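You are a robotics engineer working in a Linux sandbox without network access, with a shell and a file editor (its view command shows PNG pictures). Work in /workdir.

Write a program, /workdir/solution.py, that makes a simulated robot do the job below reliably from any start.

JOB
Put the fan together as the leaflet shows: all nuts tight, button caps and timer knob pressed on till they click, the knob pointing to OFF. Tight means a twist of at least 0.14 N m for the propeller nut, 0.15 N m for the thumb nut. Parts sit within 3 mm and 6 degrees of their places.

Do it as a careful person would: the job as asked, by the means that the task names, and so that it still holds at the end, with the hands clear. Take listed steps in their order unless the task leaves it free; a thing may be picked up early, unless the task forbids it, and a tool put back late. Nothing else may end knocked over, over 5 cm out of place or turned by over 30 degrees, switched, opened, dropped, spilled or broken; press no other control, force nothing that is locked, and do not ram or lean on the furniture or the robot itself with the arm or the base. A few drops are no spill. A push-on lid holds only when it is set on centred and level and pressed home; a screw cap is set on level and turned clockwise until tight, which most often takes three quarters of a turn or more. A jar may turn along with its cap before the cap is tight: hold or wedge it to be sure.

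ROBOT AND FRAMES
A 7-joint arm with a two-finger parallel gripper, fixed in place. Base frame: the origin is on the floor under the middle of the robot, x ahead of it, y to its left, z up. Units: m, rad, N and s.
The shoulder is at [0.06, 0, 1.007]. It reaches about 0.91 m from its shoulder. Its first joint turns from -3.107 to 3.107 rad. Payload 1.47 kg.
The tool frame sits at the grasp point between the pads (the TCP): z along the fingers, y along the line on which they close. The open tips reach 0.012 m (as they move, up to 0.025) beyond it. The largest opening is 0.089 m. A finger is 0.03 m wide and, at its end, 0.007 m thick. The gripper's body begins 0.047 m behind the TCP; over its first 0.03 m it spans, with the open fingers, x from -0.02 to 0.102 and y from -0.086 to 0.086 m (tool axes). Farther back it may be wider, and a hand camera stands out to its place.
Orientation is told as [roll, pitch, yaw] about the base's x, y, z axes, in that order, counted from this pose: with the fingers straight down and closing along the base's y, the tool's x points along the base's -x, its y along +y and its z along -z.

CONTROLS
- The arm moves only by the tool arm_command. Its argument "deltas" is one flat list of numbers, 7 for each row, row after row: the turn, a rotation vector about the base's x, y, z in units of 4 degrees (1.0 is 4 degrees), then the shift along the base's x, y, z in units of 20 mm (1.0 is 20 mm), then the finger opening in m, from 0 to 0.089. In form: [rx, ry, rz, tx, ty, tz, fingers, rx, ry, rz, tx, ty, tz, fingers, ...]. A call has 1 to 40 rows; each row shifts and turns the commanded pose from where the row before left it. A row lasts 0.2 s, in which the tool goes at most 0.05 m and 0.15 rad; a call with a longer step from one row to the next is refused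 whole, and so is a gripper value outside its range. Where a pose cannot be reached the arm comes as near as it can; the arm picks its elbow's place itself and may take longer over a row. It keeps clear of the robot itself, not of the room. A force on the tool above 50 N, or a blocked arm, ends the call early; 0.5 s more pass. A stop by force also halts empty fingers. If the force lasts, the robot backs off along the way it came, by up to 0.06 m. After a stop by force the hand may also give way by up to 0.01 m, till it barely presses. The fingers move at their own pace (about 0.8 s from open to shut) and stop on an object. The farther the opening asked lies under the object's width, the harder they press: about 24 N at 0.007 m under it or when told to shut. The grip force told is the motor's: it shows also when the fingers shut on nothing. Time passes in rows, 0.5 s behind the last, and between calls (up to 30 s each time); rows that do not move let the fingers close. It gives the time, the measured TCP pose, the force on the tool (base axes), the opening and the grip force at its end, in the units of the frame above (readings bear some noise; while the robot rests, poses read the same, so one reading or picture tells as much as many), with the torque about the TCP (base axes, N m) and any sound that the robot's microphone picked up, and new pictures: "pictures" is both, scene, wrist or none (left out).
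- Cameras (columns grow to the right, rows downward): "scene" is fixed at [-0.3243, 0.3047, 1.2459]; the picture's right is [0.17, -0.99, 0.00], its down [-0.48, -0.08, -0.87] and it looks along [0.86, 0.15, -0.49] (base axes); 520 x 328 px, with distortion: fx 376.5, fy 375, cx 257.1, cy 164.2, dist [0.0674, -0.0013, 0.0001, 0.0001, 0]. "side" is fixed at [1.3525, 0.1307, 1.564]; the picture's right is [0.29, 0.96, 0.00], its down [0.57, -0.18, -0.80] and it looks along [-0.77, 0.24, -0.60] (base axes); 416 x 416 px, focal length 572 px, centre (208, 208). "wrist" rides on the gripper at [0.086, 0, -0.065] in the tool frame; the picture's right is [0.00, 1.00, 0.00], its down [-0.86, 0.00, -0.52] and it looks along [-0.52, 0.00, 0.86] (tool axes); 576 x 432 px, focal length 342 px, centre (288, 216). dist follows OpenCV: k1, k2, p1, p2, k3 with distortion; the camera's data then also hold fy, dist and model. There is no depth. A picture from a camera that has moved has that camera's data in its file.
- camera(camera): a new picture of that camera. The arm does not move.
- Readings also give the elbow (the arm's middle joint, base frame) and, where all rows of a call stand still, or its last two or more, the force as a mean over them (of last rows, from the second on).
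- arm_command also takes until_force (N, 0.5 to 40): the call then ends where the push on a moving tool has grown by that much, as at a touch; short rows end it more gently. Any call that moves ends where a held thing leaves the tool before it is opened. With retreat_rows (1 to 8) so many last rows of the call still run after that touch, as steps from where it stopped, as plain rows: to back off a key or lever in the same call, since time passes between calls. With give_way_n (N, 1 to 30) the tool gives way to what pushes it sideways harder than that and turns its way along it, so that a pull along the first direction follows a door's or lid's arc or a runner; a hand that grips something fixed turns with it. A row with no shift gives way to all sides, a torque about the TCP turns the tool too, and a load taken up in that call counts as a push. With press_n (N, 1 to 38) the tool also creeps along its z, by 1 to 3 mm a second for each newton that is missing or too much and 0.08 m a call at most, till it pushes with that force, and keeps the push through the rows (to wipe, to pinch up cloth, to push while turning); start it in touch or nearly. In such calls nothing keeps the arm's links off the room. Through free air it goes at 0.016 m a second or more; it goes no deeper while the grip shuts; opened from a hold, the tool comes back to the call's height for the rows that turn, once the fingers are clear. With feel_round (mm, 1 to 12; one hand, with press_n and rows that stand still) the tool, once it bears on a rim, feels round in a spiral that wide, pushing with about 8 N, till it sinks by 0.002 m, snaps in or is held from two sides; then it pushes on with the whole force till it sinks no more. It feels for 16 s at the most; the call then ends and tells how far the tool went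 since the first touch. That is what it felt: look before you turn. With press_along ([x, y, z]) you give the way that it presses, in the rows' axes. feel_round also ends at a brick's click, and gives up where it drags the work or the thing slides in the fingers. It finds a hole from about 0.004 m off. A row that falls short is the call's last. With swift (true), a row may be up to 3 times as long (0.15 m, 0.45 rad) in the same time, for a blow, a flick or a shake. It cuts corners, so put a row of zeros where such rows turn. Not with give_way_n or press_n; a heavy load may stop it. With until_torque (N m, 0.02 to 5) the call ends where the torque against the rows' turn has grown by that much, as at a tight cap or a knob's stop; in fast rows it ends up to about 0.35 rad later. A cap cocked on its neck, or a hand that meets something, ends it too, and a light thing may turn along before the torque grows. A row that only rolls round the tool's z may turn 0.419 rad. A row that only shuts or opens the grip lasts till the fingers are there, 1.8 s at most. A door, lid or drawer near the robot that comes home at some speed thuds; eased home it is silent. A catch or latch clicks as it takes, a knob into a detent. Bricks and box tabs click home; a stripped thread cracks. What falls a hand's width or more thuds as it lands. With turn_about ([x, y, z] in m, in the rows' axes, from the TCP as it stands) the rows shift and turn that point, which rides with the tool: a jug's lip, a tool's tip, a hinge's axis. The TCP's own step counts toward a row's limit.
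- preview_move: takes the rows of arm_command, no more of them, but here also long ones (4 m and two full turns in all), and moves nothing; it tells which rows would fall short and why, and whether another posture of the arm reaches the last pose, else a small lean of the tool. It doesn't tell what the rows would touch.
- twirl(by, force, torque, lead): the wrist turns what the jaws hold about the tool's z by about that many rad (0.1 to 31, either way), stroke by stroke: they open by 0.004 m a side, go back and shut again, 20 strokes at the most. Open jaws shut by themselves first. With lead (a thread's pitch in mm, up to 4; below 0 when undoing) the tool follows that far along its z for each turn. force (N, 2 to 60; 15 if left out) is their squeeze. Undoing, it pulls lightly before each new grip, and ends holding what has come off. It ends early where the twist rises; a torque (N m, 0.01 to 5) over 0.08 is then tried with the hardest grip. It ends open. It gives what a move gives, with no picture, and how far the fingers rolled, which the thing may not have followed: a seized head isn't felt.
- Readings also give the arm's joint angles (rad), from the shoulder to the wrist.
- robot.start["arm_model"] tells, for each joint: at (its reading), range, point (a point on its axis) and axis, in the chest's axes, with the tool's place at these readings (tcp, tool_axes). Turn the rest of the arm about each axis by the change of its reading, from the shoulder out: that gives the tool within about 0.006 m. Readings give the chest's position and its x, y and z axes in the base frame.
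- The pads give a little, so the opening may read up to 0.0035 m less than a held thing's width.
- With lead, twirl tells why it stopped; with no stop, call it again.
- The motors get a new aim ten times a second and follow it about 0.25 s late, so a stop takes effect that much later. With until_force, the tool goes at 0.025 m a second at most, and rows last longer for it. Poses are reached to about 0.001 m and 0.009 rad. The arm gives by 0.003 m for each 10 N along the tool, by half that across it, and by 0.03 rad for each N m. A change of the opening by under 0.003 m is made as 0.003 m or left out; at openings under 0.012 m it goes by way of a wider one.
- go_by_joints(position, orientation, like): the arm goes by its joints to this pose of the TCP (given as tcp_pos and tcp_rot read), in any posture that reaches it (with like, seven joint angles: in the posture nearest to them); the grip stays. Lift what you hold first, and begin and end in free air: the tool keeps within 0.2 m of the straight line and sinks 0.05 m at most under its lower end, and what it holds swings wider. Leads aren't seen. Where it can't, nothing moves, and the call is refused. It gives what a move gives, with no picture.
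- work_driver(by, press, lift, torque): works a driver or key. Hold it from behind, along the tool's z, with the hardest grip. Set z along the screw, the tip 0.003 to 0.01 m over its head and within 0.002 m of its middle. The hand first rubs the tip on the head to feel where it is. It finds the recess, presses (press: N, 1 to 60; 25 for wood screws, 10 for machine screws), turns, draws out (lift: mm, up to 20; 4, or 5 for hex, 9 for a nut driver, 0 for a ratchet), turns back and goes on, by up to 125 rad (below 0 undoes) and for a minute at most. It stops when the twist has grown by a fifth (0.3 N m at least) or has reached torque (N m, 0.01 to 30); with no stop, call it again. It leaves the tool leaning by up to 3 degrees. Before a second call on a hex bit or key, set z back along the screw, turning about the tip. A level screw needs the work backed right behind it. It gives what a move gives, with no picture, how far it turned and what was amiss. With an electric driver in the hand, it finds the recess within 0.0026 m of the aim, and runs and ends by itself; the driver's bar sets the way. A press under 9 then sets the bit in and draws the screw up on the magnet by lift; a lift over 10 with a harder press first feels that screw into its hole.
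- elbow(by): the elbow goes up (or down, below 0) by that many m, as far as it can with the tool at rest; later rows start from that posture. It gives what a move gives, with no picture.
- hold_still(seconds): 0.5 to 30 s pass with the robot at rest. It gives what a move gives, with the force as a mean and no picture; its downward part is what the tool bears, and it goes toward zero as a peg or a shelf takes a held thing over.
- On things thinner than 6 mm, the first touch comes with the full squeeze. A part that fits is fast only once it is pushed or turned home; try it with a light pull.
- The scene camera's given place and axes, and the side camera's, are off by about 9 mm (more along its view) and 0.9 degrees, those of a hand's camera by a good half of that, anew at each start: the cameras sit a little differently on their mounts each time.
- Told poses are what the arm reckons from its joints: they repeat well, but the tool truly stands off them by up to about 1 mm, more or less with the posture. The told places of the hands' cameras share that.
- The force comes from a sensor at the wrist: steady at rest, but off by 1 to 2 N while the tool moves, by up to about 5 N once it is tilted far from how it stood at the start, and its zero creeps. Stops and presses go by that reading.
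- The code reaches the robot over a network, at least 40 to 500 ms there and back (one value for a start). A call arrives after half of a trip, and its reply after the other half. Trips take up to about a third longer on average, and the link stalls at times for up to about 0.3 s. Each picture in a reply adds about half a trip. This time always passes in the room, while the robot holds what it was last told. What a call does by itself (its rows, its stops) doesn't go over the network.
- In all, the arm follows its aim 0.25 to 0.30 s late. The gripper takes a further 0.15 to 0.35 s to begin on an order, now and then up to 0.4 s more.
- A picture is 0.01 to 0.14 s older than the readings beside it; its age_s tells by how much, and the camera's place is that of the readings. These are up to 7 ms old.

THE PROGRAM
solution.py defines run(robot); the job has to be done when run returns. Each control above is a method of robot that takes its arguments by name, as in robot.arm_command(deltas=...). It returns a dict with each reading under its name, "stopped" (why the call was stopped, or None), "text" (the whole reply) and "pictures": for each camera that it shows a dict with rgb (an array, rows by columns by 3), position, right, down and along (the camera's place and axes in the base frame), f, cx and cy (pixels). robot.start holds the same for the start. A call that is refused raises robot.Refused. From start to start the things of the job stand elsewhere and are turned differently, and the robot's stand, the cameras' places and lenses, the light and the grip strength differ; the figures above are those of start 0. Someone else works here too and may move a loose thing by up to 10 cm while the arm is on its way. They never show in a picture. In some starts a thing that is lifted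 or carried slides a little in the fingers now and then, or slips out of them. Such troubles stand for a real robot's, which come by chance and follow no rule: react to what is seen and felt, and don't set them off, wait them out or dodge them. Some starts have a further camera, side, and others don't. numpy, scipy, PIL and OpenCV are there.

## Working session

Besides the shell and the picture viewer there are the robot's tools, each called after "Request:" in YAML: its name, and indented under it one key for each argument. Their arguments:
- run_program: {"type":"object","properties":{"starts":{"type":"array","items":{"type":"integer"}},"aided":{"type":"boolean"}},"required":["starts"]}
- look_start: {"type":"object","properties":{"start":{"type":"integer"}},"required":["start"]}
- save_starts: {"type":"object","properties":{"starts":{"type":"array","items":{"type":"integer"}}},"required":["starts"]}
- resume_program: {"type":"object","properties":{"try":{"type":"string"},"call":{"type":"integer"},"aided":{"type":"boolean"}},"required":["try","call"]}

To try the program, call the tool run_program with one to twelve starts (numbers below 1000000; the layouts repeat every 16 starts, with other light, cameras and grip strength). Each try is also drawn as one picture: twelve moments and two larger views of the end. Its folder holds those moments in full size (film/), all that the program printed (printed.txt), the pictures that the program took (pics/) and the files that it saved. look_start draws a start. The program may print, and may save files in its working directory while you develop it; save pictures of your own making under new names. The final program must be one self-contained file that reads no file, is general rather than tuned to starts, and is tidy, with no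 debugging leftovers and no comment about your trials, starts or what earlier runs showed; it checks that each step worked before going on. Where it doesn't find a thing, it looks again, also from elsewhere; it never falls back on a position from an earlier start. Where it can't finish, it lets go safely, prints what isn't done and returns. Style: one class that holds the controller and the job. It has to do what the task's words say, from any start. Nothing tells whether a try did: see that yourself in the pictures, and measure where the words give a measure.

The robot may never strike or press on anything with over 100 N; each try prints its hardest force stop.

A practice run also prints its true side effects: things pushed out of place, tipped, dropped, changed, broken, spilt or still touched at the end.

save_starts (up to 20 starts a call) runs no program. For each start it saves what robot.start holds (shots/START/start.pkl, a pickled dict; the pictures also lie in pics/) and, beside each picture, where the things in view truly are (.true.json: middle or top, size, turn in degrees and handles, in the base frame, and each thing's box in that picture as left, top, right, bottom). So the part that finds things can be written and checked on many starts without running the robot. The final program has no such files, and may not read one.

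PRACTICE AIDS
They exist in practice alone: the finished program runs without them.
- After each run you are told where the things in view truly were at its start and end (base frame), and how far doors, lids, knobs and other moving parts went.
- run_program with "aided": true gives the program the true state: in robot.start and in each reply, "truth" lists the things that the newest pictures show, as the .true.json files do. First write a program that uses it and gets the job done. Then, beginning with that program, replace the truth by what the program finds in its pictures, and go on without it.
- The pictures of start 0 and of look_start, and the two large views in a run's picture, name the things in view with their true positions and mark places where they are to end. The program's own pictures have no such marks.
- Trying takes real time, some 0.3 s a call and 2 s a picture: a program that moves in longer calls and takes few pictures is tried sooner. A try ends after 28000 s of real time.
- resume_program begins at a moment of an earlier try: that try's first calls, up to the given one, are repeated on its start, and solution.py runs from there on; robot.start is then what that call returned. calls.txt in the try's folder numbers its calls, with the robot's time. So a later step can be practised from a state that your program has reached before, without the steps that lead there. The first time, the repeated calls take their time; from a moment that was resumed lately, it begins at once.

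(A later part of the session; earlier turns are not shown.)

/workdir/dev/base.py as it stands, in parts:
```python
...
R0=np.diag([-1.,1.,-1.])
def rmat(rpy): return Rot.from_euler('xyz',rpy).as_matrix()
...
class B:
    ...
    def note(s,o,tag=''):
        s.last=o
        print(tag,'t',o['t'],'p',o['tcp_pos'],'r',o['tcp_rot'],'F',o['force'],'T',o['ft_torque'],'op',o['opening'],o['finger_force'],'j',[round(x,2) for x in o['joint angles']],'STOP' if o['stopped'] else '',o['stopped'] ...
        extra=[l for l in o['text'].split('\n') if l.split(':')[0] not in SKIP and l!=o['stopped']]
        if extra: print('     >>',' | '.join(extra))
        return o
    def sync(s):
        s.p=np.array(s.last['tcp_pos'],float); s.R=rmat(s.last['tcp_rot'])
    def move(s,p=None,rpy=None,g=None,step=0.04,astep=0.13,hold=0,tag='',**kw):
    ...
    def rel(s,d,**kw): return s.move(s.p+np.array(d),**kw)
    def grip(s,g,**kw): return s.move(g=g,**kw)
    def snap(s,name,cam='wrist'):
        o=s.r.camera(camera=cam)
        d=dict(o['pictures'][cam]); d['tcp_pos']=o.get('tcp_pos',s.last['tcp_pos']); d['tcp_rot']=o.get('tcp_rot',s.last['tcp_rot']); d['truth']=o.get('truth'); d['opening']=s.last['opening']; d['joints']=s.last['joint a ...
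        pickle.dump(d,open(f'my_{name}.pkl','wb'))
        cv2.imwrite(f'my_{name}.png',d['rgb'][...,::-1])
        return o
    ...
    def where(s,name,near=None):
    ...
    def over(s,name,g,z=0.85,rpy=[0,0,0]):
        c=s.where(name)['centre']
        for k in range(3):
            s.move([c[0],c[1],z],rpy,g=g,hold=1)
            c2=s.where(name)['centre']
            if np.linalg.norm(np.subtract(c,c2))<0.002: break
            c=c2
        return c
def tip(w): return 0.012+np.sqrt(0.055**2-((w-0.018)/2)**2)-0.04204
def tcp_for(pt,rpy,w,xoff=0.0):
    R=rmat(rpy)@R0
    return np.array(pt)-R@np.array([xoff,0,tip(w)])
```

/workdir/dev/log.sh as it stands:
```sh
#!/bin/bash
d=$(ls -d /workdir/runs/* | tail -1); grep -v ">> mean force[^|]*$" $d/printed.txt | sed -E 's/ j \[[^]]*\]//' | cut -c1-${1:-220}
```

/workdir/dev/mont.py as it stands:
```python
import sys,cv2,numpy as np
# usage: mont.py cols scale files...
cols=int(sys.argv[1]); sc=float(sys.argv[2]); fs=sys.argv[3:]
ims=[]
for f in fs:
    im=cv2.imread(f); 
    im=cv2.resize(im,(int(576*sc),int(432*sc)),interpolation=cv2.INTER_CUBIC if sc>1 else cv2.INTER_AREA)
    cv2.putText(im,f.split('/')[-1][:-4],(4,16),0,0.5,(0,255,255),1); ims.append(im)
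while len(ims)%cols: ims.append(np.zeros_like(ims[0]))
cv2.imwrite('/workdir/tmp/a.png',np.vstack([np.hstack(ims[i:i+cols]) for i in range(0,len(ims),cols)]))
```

View /workdir/tmp/a.png

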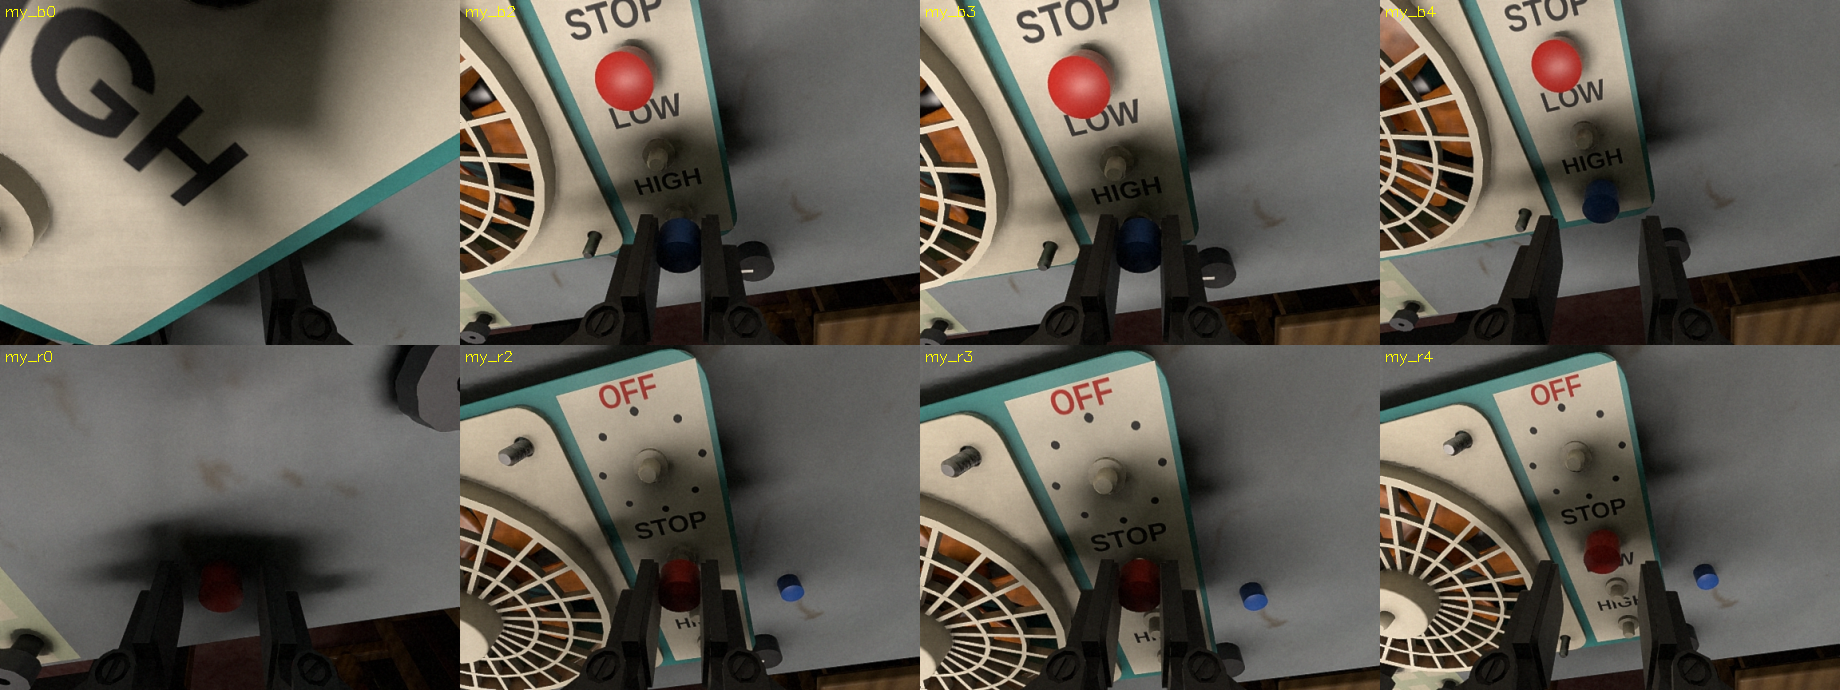

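```bash
cd /workdir; cat > dev/p2.py <<'EOF'
def run(robot):
    b=B(robot)
    S=np.array([0.2852,0.5642])
    b.g=0.035
    b.rel([0,0,0.03])
    Yg=[0,0,-0.35]; name='timer knob'
    for k in range(3):
        c=b.over(name,0.05,z=0.89,rpy=Yg); b.snap('k0')
        b.move([c[0],c[1],0.745+tip(0.033)],step=0.02,hold=1,until_force=5); b.snap('k1')
        b.grip(0.020,hold=2)
        b.move([c[0],c[1],0.89],hold=1,step=0.02)
        if b.last['opening']>0.025: break
    b.snap('k2')
    P=list(S+[0.116,0.052]); yw=-0.35-1.449+0.436
    b.move(P+[0.88],[0,0,yw],hold=1)
    b.move(P+[0.850],hold=1); b.snap('k3'); b.where(name)
    b.rel([0,0,-0.025],step=0.001,until_force=3,tag='down'); b.snap('k4')
    b.where(name)
    b.move(hold=5,press_n=15,feel_round=4,tag='feel'); b.where(name)
    for k in range(6):
        yw-=0.1
        b.move(rpy=[0,0,yw],astep=0.05,hold=2,tag='turn',until_torque=0.3); b.where(name)
    b.grip(0.05,hold=2); b.where(name)
    b.rel([0,0,0.05]); b.where(name); b.snap('k5')
EOF
cat dev/base.py dev/p2.py > solution.py
```

```text
(no output)
```

Request:
resume_program:
  try: "017_start0"
  call: 185
  aided: true

```text
start 0: the program ran to its end; ended at 581 s after 36 calls; force stops 0; side effects: none; picture: runs/018_start0/film.png
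truly, at the start (base frame, m): shaft spacer middle [0.297, 0.386, 0.745], turned 95.0 degrees; orange propeller middle [0.645, 0.419, 0.75], turned 39.0 degrees; front grille middle [0.55, 0.613, 0.757], turned 0.0 degrees; propeller nut middle [0.393, 0.44, 0.748], turned -11.0 degrees; thumb nut middle [0.141, 0.345, 0.751], turned -76.0 degrees; thumb nut middle [0.112, 0.423, 0.751], turned -170.0 degrees; thumb nut middle [0.336, 0.437, 0.751], turned 101.0 degrees; thumb nut middle [0.193, 0.384, 0.751], turned 174.0 degrees; red button cap middle [0.257, 0.37, 0.747], turned -173.0 degrees; white button cap middle [0.144, 0.483, 0.747], turned 65.0 degrees; blue button cap middle [0.469, 0.465, 0.747], turned 134.0 degrees; timer knob middle [0.438, 0.382, 0.749], turned 83.0 degrees; fan housing middle [0.313, 0.565, 0.781], turned 0.0 degrees; filler cap middle [0.045, 0.41, 0.748], turned 0.0 degrees; smoke cap middle [0.09, 0.49, 0.754], turned 0.0 degrees
truly, at the end (base frame, m): orange propeller middle [0.285, 0.567, 0.788], turned 39.0 degrees; front grille middle [0.285, 0.565, 0.823], turned 0.0 degrees; propeller nut middle [0.285, 0.565, 0.806], turned 19.0 degrees; thumb nut middle [0.141, 0.345, 0.751], turned -76.0 degrees; thumb nut middle [0.112, 0.423, 0.751], turned -170.0 degrees; thumb nut middle [0.336, 0.437, 0.751], turned 101.0 degrees; thumb nut middle [0.215, 0.494, 0.821], turned 150.0 degrees; red button cap middle [0.401, 0.567, 0.816], turned -173.0 degrees; white button cap middle [0.144, 0.483, 0.747], turned 65.0 degrees; blue button cap middle [0.402, 0.497, 0.816], turned 73.0 degrees; timer knob middle [0.401, 0.617, 0.819], turned -9.0 degrees; fan housing middle [0.313, 0.565, 0.781], turned 0.0 degrees; leaflet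 middle [0.384, 0.795, 0.873], turned 0.0 degrees; glass chimney middle [0.095, 0.63, 0.802], turned 0.0 degrees; smoke cap middle [0.09, 0.49, 0.754], turned 0.0 degrees; filler cap middle [0.045, 0.41, 0.748], turned 0.0 degrees
j [0.9, 1.09, 0.41, 0.77, -0.37, 1.34, -0.58] STOP stopped in row 6: it sank and bears again, or is held from two sides; the commanded pose is now the measured one
     >> mean force: [-0.77, -0.61, 7.58] | the tool went since the first touch: [0.0005, 0.001, 0.0002]
   truth timer knob [0.402, 0.617, 0.819] 25.0 1 [0.81, 0.828] {}
turn t 567.7 p [0.4012, 0.618, 0.8397] r [-0.002, 0.002, -1.461] F [-0.2, -0.3, 0.1] T [-0.09, -0.04, 0.0] op 0.0323 23.3 j [0.9, 1.07, 0.4, 0.81, -0.36, 1.31, -0.49]  
     >> mean force: [-0.32, -0.9, 0.37]
   truth timer knob [0.402, 0.617, 0.819] 19.0 0 [0.81, 0.828] {}
turn t 569.6 p [0.4013, 0.6182, 0.8398] r [-0.002, -0.002, -1.566] F [-0.2, -0.4, 0.1] T [0.0, -0.03, 0.0] op 0.0323 23.6 j [0.91, 1.08, 0.38, 0.79, -0.35, 1.32, -0.39]  
     >> mean force: [-0.25, -0.43, -0.07]
   truth timer knob [0.402, 0.617, 0.819] 13.0 0 [0.81, 0.828] {}
turn t 571.4 p [0.4012, 0.6182, 0.8397] r [-0.004, -0.002, -1.662] F [0.3, 0.1, 0.0] T [-0.06, -0.02, 0.01] op 0.0323 24.1 j [0.91, 1.08, 0.37, 0.79, -0.33, 1.32, -0.3]  
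     >> mean force: [0.23, 0.14, 0.05]
   truth timer knob [0.401, 0.617, 0.819] 8.0 0 [0.81, 0.828] {}
turn t 573.1 p [0.4014, 0.6181, 0.8397] r [-0.004, -0.002, -1.761] F [-0.3, 0.0, 0.0] T [-0.01, -0.07, 0.0] op 0.0323 24.3 j [0.92, 1.07, 0.35, 0.8, -0.32, 1.31, -0.2]  
     >> mean force: [-0.23, -0.12, 0.14]
   truth timer knob [0.401, 0.617, 0.819] 2.0 0 [0.81, 0.828] {}
turn t 575.1 p [0.4012, 0.6181, 0.8397] r [-0.003, -0.002, -1.861] F [-0.2, 0.1, -0.2] T [-0.03, -0.05, 0.01] op 0.0323 24.1 j [0.93, 1.07, 0.34, 0.8, -0.3, 1.31, -0.11]  
     >> mean force: [-0.37, -0.14, 0.37]
   truth timer knob [0.401, 0.617, 0.819] -4.0 0 [0.81, 0.828] {}
turn t 576.8 p [0.4016, 0.6181, 0.8397] r [-0.002, -0.004, -1.96] F [-1.0, -2.7, 0.3] T [-0.05, -0.08, 0.01] op 0.0323 23.8 j [0.93, 1.07, 0.32, 0.79, -0.29, 1.32, -0.02]  
     >> mean force: [-0.79, -2.26, 0.33]
   truth timer knob [0.402, 0.617, 0.819] -9.0 0 [0.81, 0.828] {}
 t 579.0 p [0.4014, 0.6184, 0.8392] r [-0.002, -0.004, -1.96] F [-0.1, 0.0, 0.3] T [0.0, -0.04, 0.0] op 0.0504 0.1 j [0.93, 1.07, 0.32, 0.79, -0.29, 1.32, -0.02]  
     >> mean force: [-0.36, -0.69, 0.16]
   truth timer knob [0.401, 0.617, 0.819] -9.0 0 [0.81, 0.828] {}
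 t 580.4 p [0.4021, 0.6187, 0.89] r [-0.002, -0.002, -1.96] F [-0.2, 0.3, 0.5] T [-0.05, -0.05, 0.01] op 0.0504 0.1 j [0.96, 1.09, 0.32, 0.62, -0.28, 1.47, -0.04]  
   truth timer knob [0.401, 0.617, 0.819] -9.0 0 [0.81, 0.828] {}
```

```bash
cd /workdir; dev/log.sh 300 | head -40;  python3 dev/mont.py 3 0.9 runs/018_start0/my_k?.png
```

```text
 t 537.8 p [0.3998, 0.494, 0.8956] r [0.007, 0.008, -1.798] F [-0.1, 0.3, 0.0] T [-0.06, -0.03, 0.0] op 0.0349 0.1  
   truth timer knob [0.438, 0.382, 0.749] 83.0 0 [0.74, 0.758] {}
 t 541.4 p [0.4374, 0.3816, 0.89] r [0.002, -0.002, -0.354] F [-0.1, 0.5, 0.2] T [-0.08, -0.04, 0.0] op 0.05 0.2  
   truth timer knob [0.438, 0.382, 0.749] 83.0 0 [0.74, 0.758] {}
 t 547.6 p [0.4373, 0.382, 0.7696] r [0.0, -0.002, -0.354] F [0.2, 0.2, 0.1] T [-0.03, 0.01, 0.0] op 0.05 0.0  
 t 549.6 p [0.4373, 0.3819, 0.7698] r [0.002, -0.002, -0.354] F [0.0, 0.2, 0.4] T [-0.03, -0.01, 0.0] op 0.0323 23.6  
 t 551.9 p [0.4377, 0.3815, 0.8903] r [0.0, -0.002, -0.356] F [-0.3, 0.2, -0.2] T [-0.03, -0.06, 0.0] op 0.0323 24.1  
 t 554.8 p [0.4004, 0.6167, 0.8797] r [-0.003, -0.002, -1.368] F [-0.2, 0.1, -0.1] T [-0.02, -0.05, 0.0] op 0.0323 23.6  
 t 556.1 p [0.401, 0.6161, 0.8495] r [-0.003, 0.0, -1.368] F [-0.1, 0.2, 0.2] T [-0.04, -0.04, 0.0] op 0.0323 24.0  
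   truth timer knob [0.401, 0.615, 0.829] 25.0 0 [0.82, 0.838] {}
down t 559.5 p [0.4008, 0.6169, 0.8407] r [-0.003, 0.0, -1.368] F [-0.1, 1.6, -0.2] T [-0.01, -0.04, 0.01] op 0.0323 24.2 STOP stopped in row 11: the force on the tool changed by as much as was asked; the commanded pose now lies on the row's line, as far along as the tool got
   truth timer knob [0.401, 0.616, 0.821] 25.0 0 [0.811, 0.83] {}
feel t 566.0 p [0.4014, 0.6179, 0.8397] r [-0.005, -0.007, -1.37] F [-0.6, -0.2, 0.7] T [-0.01, -0.05, 0.0] op 0.0323 23.9 STOP stopped in row 6: it sank and bears again, or is held from two sides; the commanded pose is now the measured one
     >> mean force: [-0.77, -0.61, 7.58] | the tool went since the first touch: [0.0005, 0.001, 0.0002]
   truth timer knob [0.402, 0.617, 0.819] 25.0 1 [0.81, 0.828] {}
turn t 567.7 p [0.4012, 0.618, 0.8397] r [-0.002, 0.002, -1.461] F [-0.2, -0.3, 0.1] T [-0.09, -0.04, 0.0] op 0.0323 23.3  
   truth timer knob [0.402, 0.617, 0.819] 19.0 0 [0.81, 0.828] {}
turn t 569.6 p [0.4013, 0.6182, 0.8398] r [-0.002, -0.002, -1.566] F [-0.2, -0.4, 0.1] T [0.0, -0.03, 0.0] op 0.0323 23.6  
   truth timer knob [0.402, 0.617, 0.819] 13.0 0 [0.81, 0.828] {}
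turn t 571.4 p [0.4012, 0.6182, 0.8397] r [-0.004, -0.002, -1.662] F [0.3, 0.1, 0.0] T [-0.06, -0.02, 0.01] op 0.0323 24.1  
   truth timer knob [0.401, 0.617, 0.819] 8.0 0 [0.81, 0.828] {}
turn t 573.1 p [0.4014, 0.6181, 0.8397] r [-0.004, -0.002, -1.761] F [-0.3, 0.0, 0.0] T [-0.01, -0.07, 0.0] op 0.0323 24.3  
   truth timer knob [0.401, 0.617, 0.819] 2.0 0 [0.81, 0.828] {}
turn t 575.1 p [0.4012, 0.6181, 0.8397] r [-0.003, -0.002, -1.861] F [-0.2, 0.1, -0.2] T [-0.03, -0.05, 0.01] op 0.0323 24.1  
   truth timer knob [0.401, 0.617, 0.819] -4.0 0 [0.81, 0.828] {}
turn t 576.8 p [0.4016, 0.6181, 0.8397] r [-0.002, -0.004, -1.96] F [-1.0, -2.7, 0.3] T [-0.05, -0.08, 0.01] op 0.0323 23.8  
   truth timer knob [0.402, 0.617, 0.819] -9.0 0 [0.81, 0.828] {}
 t 579.0 p [0.4014, 0.6184, 0.8392] r [-0.002, -0.004, -1.96] F [-0.1, 0.0, 0.3] T [0.0, -0.04, 0.0] op 0.0504 0.1  
   truth timer knob [0.401, 0.617, 0.819] -9.0 0 [0.81, 0.828] {}
 t 580.4 p [0.4021, 0.6187, 0.89] r [-0.002, -0.002, -1.96] F [-0.2, 0.3, 0.5] T [-0.05, -0.05, 0.01] op 0.0504 0.1  
   truth timer knob [0.401, 0.617, 0.819] -9.0 0 [0.81, 0.828] {}
```

View /workdir/tmp/a.png

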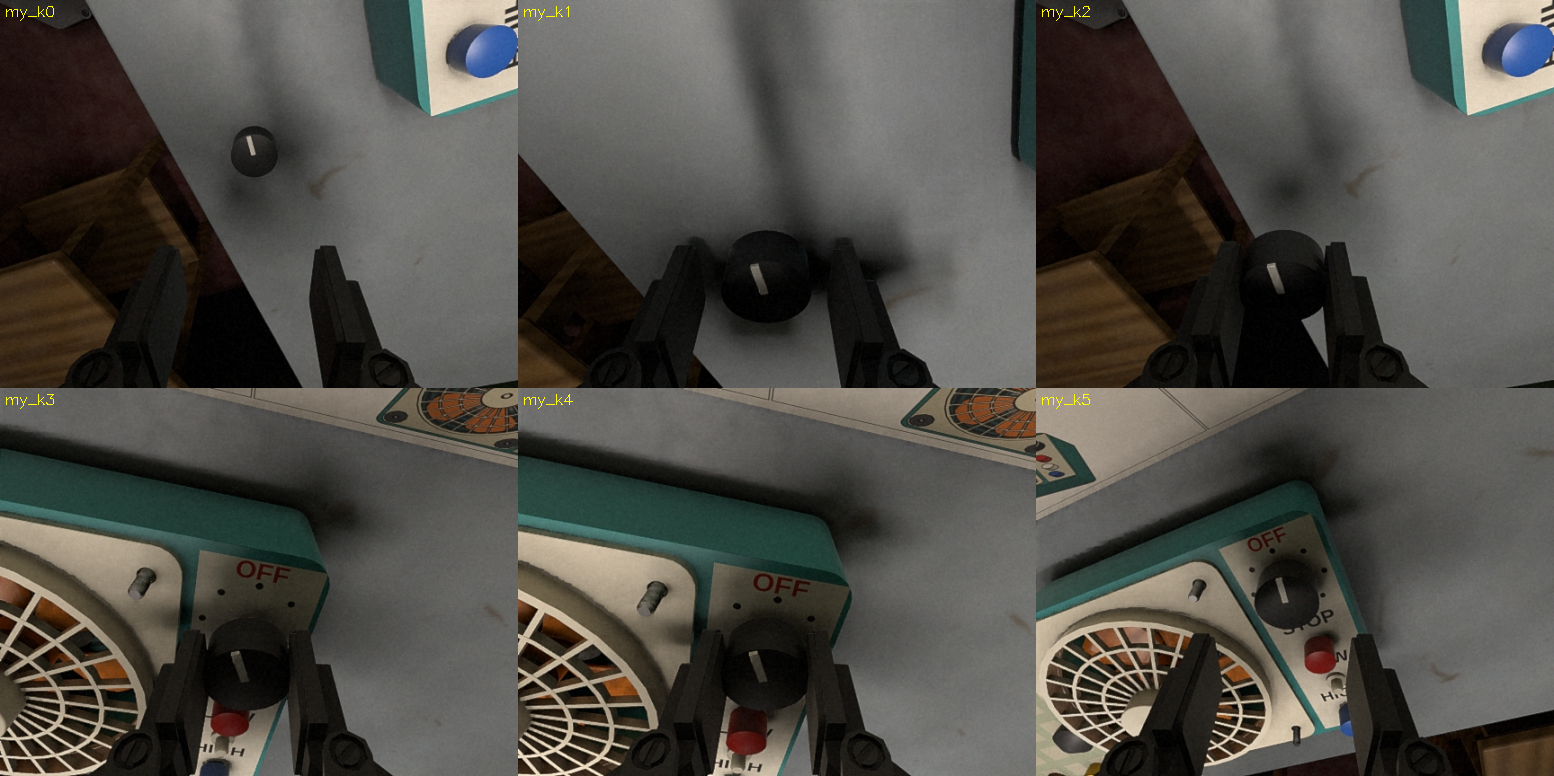

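```bash
cd /workdir; sed -n '186,230p' runs/018_start0/calls.txt | tr '\n' ';'; cat > dev/p2.py <<'EOF'
def run(robot):
    b=B(robot)
    name='timer knob'; b.g=0.02
    yw=-1.37
    for dy in (0,-0.22,-0.11,-0.11):
        yw+=dy
        b.move(rpy=[0,0,yw],astep=0.05,hold=2,tag='turn',until_torque=0.3); b.where(name)
        o=b.move(hold=8,press_n=16,tag='press16'); b.where(name)
        if 'snap' in o['text']: break
        if dy==0:
            o=b.move(hold=8,press_n=24,tag='press24'); b.where(name)
            if 'snap' in o['text']: break
        b.rel([0,0,0.0005],hold=1)
    for k in range(3):
        yw-=0.1
        b.move(rpy=[0,0,yw],astep=0.05,hold=2,tag='turn',until_torque=0.1); b.where(name)
    b.rel([0,0,0.003],step=0.001,hold=2,tag='pull');b.where(name)
EOF
cat dev/base.py dev/p2.py > solution.py
```

```text
186 537.8 s arm_command;187 538.0 s camera;188 541.4 s arm_command;189 541.5 s camera;190 541.8 s camera;191 547.6 s arm_command;192 547.8 s camera;193 549.6 s arm_command;194 551.9 s arm_command;195 552.1 s camera;196 554.8 s arm_command;197 556.1 s arm_command;198 556.2 s camera;199 556.5 s camera;200 559.5 s arm_command;201 559.6 s camera;202 559.9 s camera;203 566.0 s arm_command;204 566.1 s camera;205 567.7 s arm_command;206 567.8 s camera;207 569.6 s arm_command;208 569.8 s camera;209 571.4 s arm_command;210 571.5 s camera;211 573.1 s arm_command;212 573.3 s camera;213 575.1 s arm_command;214 575.2 s camera;215 576.8 s arm_command;216 577.0 s camera;217 579.0 s arm_command;218 579.1 s camera;219 580.4 s arm_command;220 580.6 s camera;221 580.8 s camera;
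```

Request:
resume_program:
  try: "018_start0"
  call: 203
  aided: true

```text
start 0: the program ran to its end; ended at 579 s after 14 calls; force stops 0; side effects: fan dial is still touched; picture: runs/019_start0/film.png
truly, at the start (base frame, m): shaft spacer middle [0.297, 0.386, 0.745], turned 95.0 degrees; orange propeller middle [0.645, 0.419, 0.75], turned 39.0 degrees; front grille middle [0.55, 0.613, 0.757], turned 0.0 degrees; propeller nut middle [0.393, 0.44, 0.748], turned -11.0 degrees; thumb nut middle [0.141, 0.345, 0.751], turned -76.0 degrees; thumb nut middle [0.112, 0.423, 0.751], turned -170.0 degrees; thumb nut middle [0.336, 0.437, 0.751], turned 101.0 degrees; thumb nut middle [0.193, 0.384, 0.751], turned 174.0 degrees; red button cap middle [0.257, 0.37, 0.747], turned -173.0 degrees; white button cap middle [0.144, 0.483, 0.747], turned 65.0 degrees; blue button cap middle [0.469, 0.465, 0.747], turned 134.0 degrees; timer knob middle [0.438, 0.382, 0.749], turned 83.0 degrees; fan housing middle [0.313, 0.565, 0.781], turned 0.0 degrees; filler cap middle [0.045, 0.41, 0.748], turned 0.0 degrees; smoke cap middle [0.09, 0.49, 0.754], turned 0.0 degrees
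truly, at the end (base frame, m): orange propeller middle [0.285, 0.567, 0.788], turned 39.0 degrees; front grille middle [0.285, 0.565, 0.823], turned 0.0 degrees; propeller nut middle [0.286, 0.565, 0.806], turned 19.0 degrees; thumb nut middle [0.141, 0.345, 0.751], turned -76.0 degrees; thumb nut middle [0.112, 0.423, 0.751], turned -170.0 degrees; thumb nut middle [0.336, 0.437, 0.751], turned 101.0 degrees; thumb nut middle [0.215, 0.494, 0.821], turned 150.0 degrees; red button cap middle [0.402, 0.567, 0.817], turned -173.0 degrees; white button cap middle [0.144, 0.483, 0.747], turned 65.0 degrees; blue button cap middle [0.402, 0.497, 0.816], turned 73.0 degrees; timer knob middle [0.401, 0.617, 0.818], turned 22.0 degrees; fan housing middle [0.313, 0.565, 0.781], turned 0.0 degrees; leaflet middle [0.384, 0.795, 0.873], turned 0.0 degrees; glass chimney middle [0.095, 0.63, 0.802], turned 0.0 degrees; smoke cap middle [0.09, 0.49, 0.754], turned 0.0 degrees; filler cap middle [0.045, 0.41, 0.748], turned 0.0 degrees
turn t 567.3 p [0.4015, 0.6183, 0.8396] r [-0.004, -0.005, -1.37] F [-0.5, 0.1, 0.5] T [-0.05, -0.08, 0.0] op 0.0323 23.5 j [0.9, 1.09, 0.41, 0.77, -0.37, 1.34, -0.58]  
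     >> mean force: [-0.52, -0.01, 0.61]
   truth timer knob [0.402, 0.617, 0.819] 25.0 0 [0.81, 0.828] {}
press16 t 570.0 p [0.4015, 0.6182, 0.8393] r [0.002, 0.002, -1.372] F [-4.6, -7.5, 15.1] T [-0.28, 0.05, 0.0] op 0.0323 23.1 j [0.9, 1.08, 0.41, 0.8, -0.37, 1.31, -0.57]  
     >> mean force: [-4.31, -6.95, 13.63]
   truth timer knob [0.402, 0.617, 0.819] 25.0 0 [0.81, 0.828] {}
press24 t 572.8 p [0.4009, 0.619, 0.8358] r [0.002, 0.005, -1.374] F [-6.4, -10.9, 22.9] T [-0.3, 0.17, -0.04] op 0.0323 24.1 j [0.9, 1.08, 0.41, 0.81, -0.37, 1.3, -0.57]  
     >> mean force: [-6.34, -10.61, 21.38] | heard: snap
   truth timer knob [0.401, 0.617, 0.818] 25.0 0 [0.809, 0.827] {}
turn t 574.2 p [0.4008, 0.6195, 0.8348] r [0.004, 0.005, -1.41] F [-0.4, -0.4, 0.7] T [-0.06, -0.01, -0.04] op 0.0323 23.6 j [0.9, 1.08, 0.4, 0.82, -0.37, 1.29, -0.53] STOP stopped in row 3: the torque grew by the amount asked; the commanded pose is now the measured one
   truth timer knob [0.401, 0.617, 0.818] 24.0 0 [0.809, 0.827] {}
turn t 575.5 p [0.4009, 0.6195, 0.8348] r [0.004, 0.005, -1.43] F [-0.1, 0.3, 0.2] T [-0.05, -0.01, -0.05] op 0.0323 24.0 j [0.9, 1.08, 0.4, 0.82, -0.36, 1.29, -0.52] STOP stopped in row 2: the torque grew by the amount asked; the commanded pose is now the measured one
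   truth timer knob [0.401, 0.617, 0.818] 23.0 0 [0.809, 0.827] {}
turn t 576.7 p [0.4009, 0.6195, 0.8348] r [0.003, 0.005, -1.447] F [-0.1, 0.5, -0.1] T [-0.09, 0.0, -0.04] op 0.0323 23.4 j [0.9, 1.07, 0.39, 0.82, -0.36, 1.29, -0.5] STOP stopped in row 2: the torque grew by the amount asked; the commanded pose is now the measured one
   truth timer knob [0.401, 0.617, 0.818] 22.0 0 [0.809, 0.827] {}
pull t 578.9 p [0.4009, 0.6195, 0.8348] r [0.002, 0.004, -1.44] F [0.5, 0.9, -6.9] T [-0.01, 0.02, -0.02] op 0.0323 23.8 j [0.9, 1.08, 0.4, 0.82, -0.36, 1.29, -0.51]  
     >> mean force: [0.47, 1.29, -6.31]
   truth timer knob [0.401, 0.617, 0.818] 22.0 0 [0.809, 0.827] {}
```

```bash
cd /workdir; dev/log.sh 300 | head -40
```

```text
turn t 567.3 p [0.4015, 0.6183, 0.8396] r [-0.004, -0.005, -1.37] F [-0.5, 0.1, 0.5] T [-0.05, -0.08, 0.0] op 0.0323 23.5  
   truth timer knob [0.402, 0.617, 0.819] 25.0 0 [0.81, 0.828] {}
press16 t 570.0 p [0.4015, 0.6182, 0.8393] r [0.002, 0.002, -1.372] F [-4.6, -7.5, 15.1] T [-0.28, 0.05, 0.0] op 0.0323 23.1  
   truth timer knob [0.402, 0.617, 0.819] 25.0 0 [0.81, 0.828] {}
press24 t 572.8 p [0.4009, 0.619, 0.8358] r [0.002, 0.005, -1.374] F [-6.4, -10.9, 22.9] T [-0.3, 0.17, -0.04] op 0.0323 24.1  
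     >> mean force: [-6.34, -10.61, 21.38] | heard: snap
   truth timer knob [0.401, 0.617, 0.818] 25.0 0 [0.809, 0.827] {}
turn t 574.2 p [0.4008, 0.6195, 0.8348] r [0.004, 0.005, -1.41] F [-0.4, -0.4, 0.7] T [-0.06, -0.01, -0.04] op 0.0323 23.6 STOP stopped in row 3: the torque grew by the amount asked; the commanded pose is now the measured one
   truth timer knob [0.401, 0.617, 0.818] 24.0 0 [0.809, 0.827] {}
turn t 575.5 p [0.4009, 0.6195, 0.8348] r [0.004, 0.005, -1.43] F [-0.1, 0.3, 0.2] T [-0.05, -0.01, -0.05] op 0.0323 24.0 STOP stopped in row 2: the torque grew by the amount asked; the commanded pose is now the measured one
   truth timer knob [0.401, 0.617, 0.818] 23.0 0 [0.809, 0.827] {}
turn t 576.7 p [0.4009, 0.6195, 0.8348] r [0.003, 0.005, -1.447] F [-0.1, 0.5, -0.1] T [-0.09, 0.0, -0.04] op 0.0323 23.4 STOP stopped in row 2: the torque grew by the amount asked; the commanded pose is now the measured one
   truth timer knob [0.401, 0.617, 0.818] 22.0 0 [0.809, 0.827] {}
pull t 578.9 p [0.4009, 0.6195, 0.8348] r [0.002, 0.004, -1.44] F [0.5, 0.9, -6.9] T [-0.01, 0.02, -0.02] op 0.0323 23.8  
   truth timer knob [0.401, 0.617, 0.818] 22.0 0 [0.809, 0.827] {}
```

```bash
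cd /workdir; cat > dev/p3.py <<'EOF'
def arc(b,c,y0,y1,lean,xoff,dz=0,astep=0.13,pre=None,post=None,hold=0,tag='',**kw):
    n=int(np.ceil(abs(y1-y0)/astep)); rows=[]
    if pre is not None: b.g=pre; rows.append([0]*6+[b.g])
    for k in range(1,n+1):
        rpy=[0,lean,y0+(y1-y0)*k/n]; R=rmat(rpy); p=tcp_for(np.add(c,[0,0,dz*k/n]),rpy,0.025,xoff)
        rows.append(list(Rot.from_matrix(R@b.R.T).as_rotvec()/np.radians(4))+list((p-b.p)/0.02)+[b.g]); b.p=p;b.R=R
    if post is not None: rows.append([0]*6+[b.g]); b.g=post; rows.append([0]*6+[b.g])
    rows+=[[0]*6+[b.g]]*hold
    o=b.note(b.r.arm_command(deltas=[float(x) for r in rows for x in r],**kw),tag)
    if o['stopped'] or 'out of reach' in o['text']: b.sync()
    return o
def run(robot):
    b=B(robot)
    S=np.array([0.2852,0.5642]); L=0.35; XO=-0.006
    b.grip(0.04,hold=1)
    b.rel([0,0,0.05])
    Y=[0,L,-1.8]
    b.move([0.14,0.33,0.9],Y,g=0.04)
    for k in range(3):
        c=b.where('thumb nut',np.array([0.141,0.345]))['centre']
        b.move(tcp_for([c[0],c[1],0.81],Y,0.025,XO),hold=1)
        b.move(tcp_for([c[0],c[1],0.754],Y,0.025,XO),step=0.02,hold=1,until_force=5); b.snap('t0')
        b.grip(0.015,hold=2)
        b.rel([0,0,0.12],hold=1,step=0.02)
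        if b.last['opening']>0.02: break
    b.snap('t1')
    P=S+[0.071,0.071]; yc=np.arctan2(P[1],P[0]-0.06)-np.pi; A=0.85
    Y=[0,L,yc+A]
    b.move(tcp_for([*P,0.87],Y,0.025,XO),Y,hold=1)
    b.move(tcp_for([*P,0.842],Y,0.025,XO),Y,hold=1); b.snap('t2'); b.where('thumb nut')
    b.rel([0,0,-0.025],step=0.001,until_force=3,tag='down'); b.snap('t3')
    b.where('thumb nut')
    b.move(hold=5,press_n=6,feel_round=4,press_along=[0,0,-1],tag='feel'); b.where('thumb nut')
    c=b.p+b.R@R0@np.array([XO,0,tip(0.025)]); print('centre',c)
    for k in range(30):
        dz=-0.0008*2*A/2/np.pi
        o=arc(b,c,yc+A,yc-A,L,XO,dz,hold=2,tag=f'turn{k}',until_torque=0.1); c[2]+=dz
        if o['stopped']: break
        arc(b,c,yc-A,yc+A,L,XO,pre=0.034,post=0.015,hold=2,tag='back')
        if k%3==0: b.where('thumb nut')
    b.where('thumb nut');b.where('fan housing'); b.snap('t4')
EOF
cat dev/base.py dev/p3.py > solution.py
```

```text
(no output)
```

Request:
resume_program:
  try: "015_start0"
  call: 134
  aided: true

```text
start 0: the program ran to its end; ended at 724 s after 75 calls; force stops 0; side effects: fan nut0 is still touched; picture: runs/020_start0/film.png
truly, at the start (base frame, m): shaft spacer middle [0.297, 0.386, 0.745], turned 95.0 degrees; orange propeller middle [0.645, 0.419, 0.75], turned 39.0 degrees; front grille middle [0.55, 0.613, 0.757], turned 0.0 degrees; propeller nut middle [0.393, 0.44, 0.748], turned -11.0 degrees; thumb nut middle [0.141, 0.345, 0.751], turned -76.0 degrees; thumb nut middle [0.112, 0.423, 0.751], turned -170.0 degrees; thumb nut middle [0.336, 0.437, 0.751], turned 101.0 degrees; thumb nut middle [0.193, 0.384, 0.751], turned 174.0 degrees; red button cap middle [0.257, 0.37, 0.747], turned -173.0 degrees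; white button cap middle [0.144, 0.483, 0.747], turned 65.0 degrees; blue button cap middle [0.469, 0.465, 0.747], turned 134.0 degrees; timer knob middle [0.438, 0.382, 0.749], turned 83.0 degrees; fan housing middle [0.313, 0.565, 0.781], turned 0.0 degrees; filler cap middle [0.045, 0.41, 0.748], turned 0.0 degrees; smoke cap middle [0.09, 0.49, 0.754], turned 0.0 degrees
truly, at the end (base frame, m): orange propeller middle [0.284, 0.565, 0.788], turned 39.0 degrees; front grille middle [0.285, 0.563, 0.823], turned 0.0 degrees; propeller nut middle [0.285, 0.563, 0.806], turned 19.0 degrees; thumb nut middle [0.356, 0.634, 0.821], turned -66.0 degrees; thumb nut middle [0.112, 0.423, 0.751], turned -170.0 degrees; thumb nut middle [0.336, 0.437, 0.751], turned 101.0 degrees; thumb nut middle [0.214, 0.492, 0.821], turned 150.0 degrees; red button cap middle [0.257, 0.37, 0.747], turned -173.0 degrees; white button cap middle [0.144, 0.483, 0.747], turned 65.0 degrees; blue button cap middle [0.469, 0.465, 0.747], turned 134.0 degrees; timer knob middle [0.438, 0.382, 0.749], turned 83.0 degrees; fan housing middle [0.312, 0.563, 0.781], turned 0.0 degrees; leaflet middle [0.384, 0.795, 0.873], turned 0.0 degrees; glass chimney middle [0.095, 0.63, 0.802], turned 0.0 degrees; smoke cap middle [0.09, 0.49, 0.754], turned 0.0 degrees; filler cap middle [0.045, 0.41, 0.748], turned 0.0 degrees
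 0.8, 0.98]  
     >> mean force: [-0.56, 0.97, 0.07]
back t 681.1 p [0.3572, 0.6311, 0.8544] r [-0.002, 0.349, -1.155] F [-0.3, 0.3, 0.3] T [-0.05, -0.07, -0.02] op 0.0239 23.3 j [0.8, 0.78, 0.37, 1.37, 0.04, 0.82, -0.97]  
     >> mean force: [-0.44, 0.43, 0.15]
turn18 t 685.0 p [0.3532, 0.6333, 0.8541] r [-0.002, 0.349, -2.858] F [-0.7, 0.3, 0.2] T [-0.09, -0.04, -0.07] op 0.0237 22.3 j [1.47, 0.79, -0.38, 1.37, -0.02, 0.81, 0.96]  
     >> mean force: [-0.65, 0.49, 0.06]
back t 690.7 p [0.3572, 0.6306, 0.8545] r [0.0, 0.353, -1.155] F [-0.2, 0.8, 0.2] T [-0.09, -0.09, -0.01] op 0.0244 21.2 j [0.79, 0.78, 0.37, 1.38, 0.03, 0.81, -0.97]  
     >> mean force: [-0.26, 0.62, 0.05]
   truth thumb nut [0.356, 0.634, 0.822] -55.0 0 [0.811, 0.833] {}
turn19 t 694.9 p [0.3529, 0.6331, 0.8544] r [-0.001, 0.348, -2.861] F [-3.8, -1.1, 0.2] T [-0.1, 0.05, -0.03] op 0.0244 20.4 j [1.46, 0.78, -0.36, 1.37, -0.04, 0.81, 0.97]  
     >> mean force: [-3.41, -1.3, 0.15]
back t 700.7 p [0.3572, 0.6306, 0.8543] r [-0.003, 0.353, -1.159] F [-1.1, -0.3, -0.3] T [-0.04, -0.03, 0.0] op 0.0248 20.4 j [0.81, 0.78, 0.36, 1.37, 0.05, 0.81, -0.98]  
     >> mean force: [-0.76, 0.09, -0.02]
turn20 t 704.6 p [0.3526, 0.633, 0.8538] r [-0.002, 0.353, -2.861] F [-3.3, -1.3, 0.2] T [-0.07, 0.01, -0.01] op 0.0248 20.1 j [1.48, 0.78, -0.38, 1.38, -0.03, 0.81, 0.97]  
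     >> mean force: [-3.34, -1.31, 0.08]
back t 710.1 p [0.357, 0.6315, 0.8541] r [0.0, 0.356, -1.158] F [0.9, 1.0, -0.1] T [-0.04, -0.04, 0.0] op 0.0248 21.2 j [0.79, 0.78, 0.38, 1.38, 0.03, 0.81, -0.97]  
     >> mean force: [0.27, 0.72, -0.13]
turn21 t 714.8 p [0.3534, 0.6331, 0.8538] r [-0.002, 0.349, -2.861] F [-0.7, 0.8, -0.1] T [-0.04, -0.08, -0.01] op 0.0248 21.2 j [1.47, 0.78, -0.37, 1.37, -0.03, 0.81, 0.97]  
     >> mean force: [-0.63, 0.61, -0.01]
back t 720.4 p [0.3572, 0.6311, 0.855] r [0.002, 0.352, -1.154] F [-2.0, -0.1, 0.2] T [-0.07, 0.01, 0.0] op 0.0244 20.3 j [0.81, 0.78, 0.35, 1.38, 0.05, 0.81, -0.98]  
     >> mean force: [-1.31, 0.05, 0.05]
   truth thumb nut [0.356, 0.634, 0.821] 12.0 0 [0.81, 0.832] {}
turn22 t 723.7 p [0.3539, 0.6321, 0.8554] r [-0.005, 0.351, -2.424] F [-1.1, -0.6, -0.2] T [-0.02, 0.01, 0.0] op 0.0237 18.6 j [1.32, 0.69, -0.2, 1.52, -0.05, 0.63, 0.5] STOP stopped in row 12: the torque grew by the amount asked; the commanded pose is now the measured one
   truth thumb nut [0.356, 0.634, 0.821] -66.0 0 [0.81, 0.832] {}
   truth fan housing [0.312, 0.563, 0.781] 0.0 0 [0.74, 0.823] {}
```

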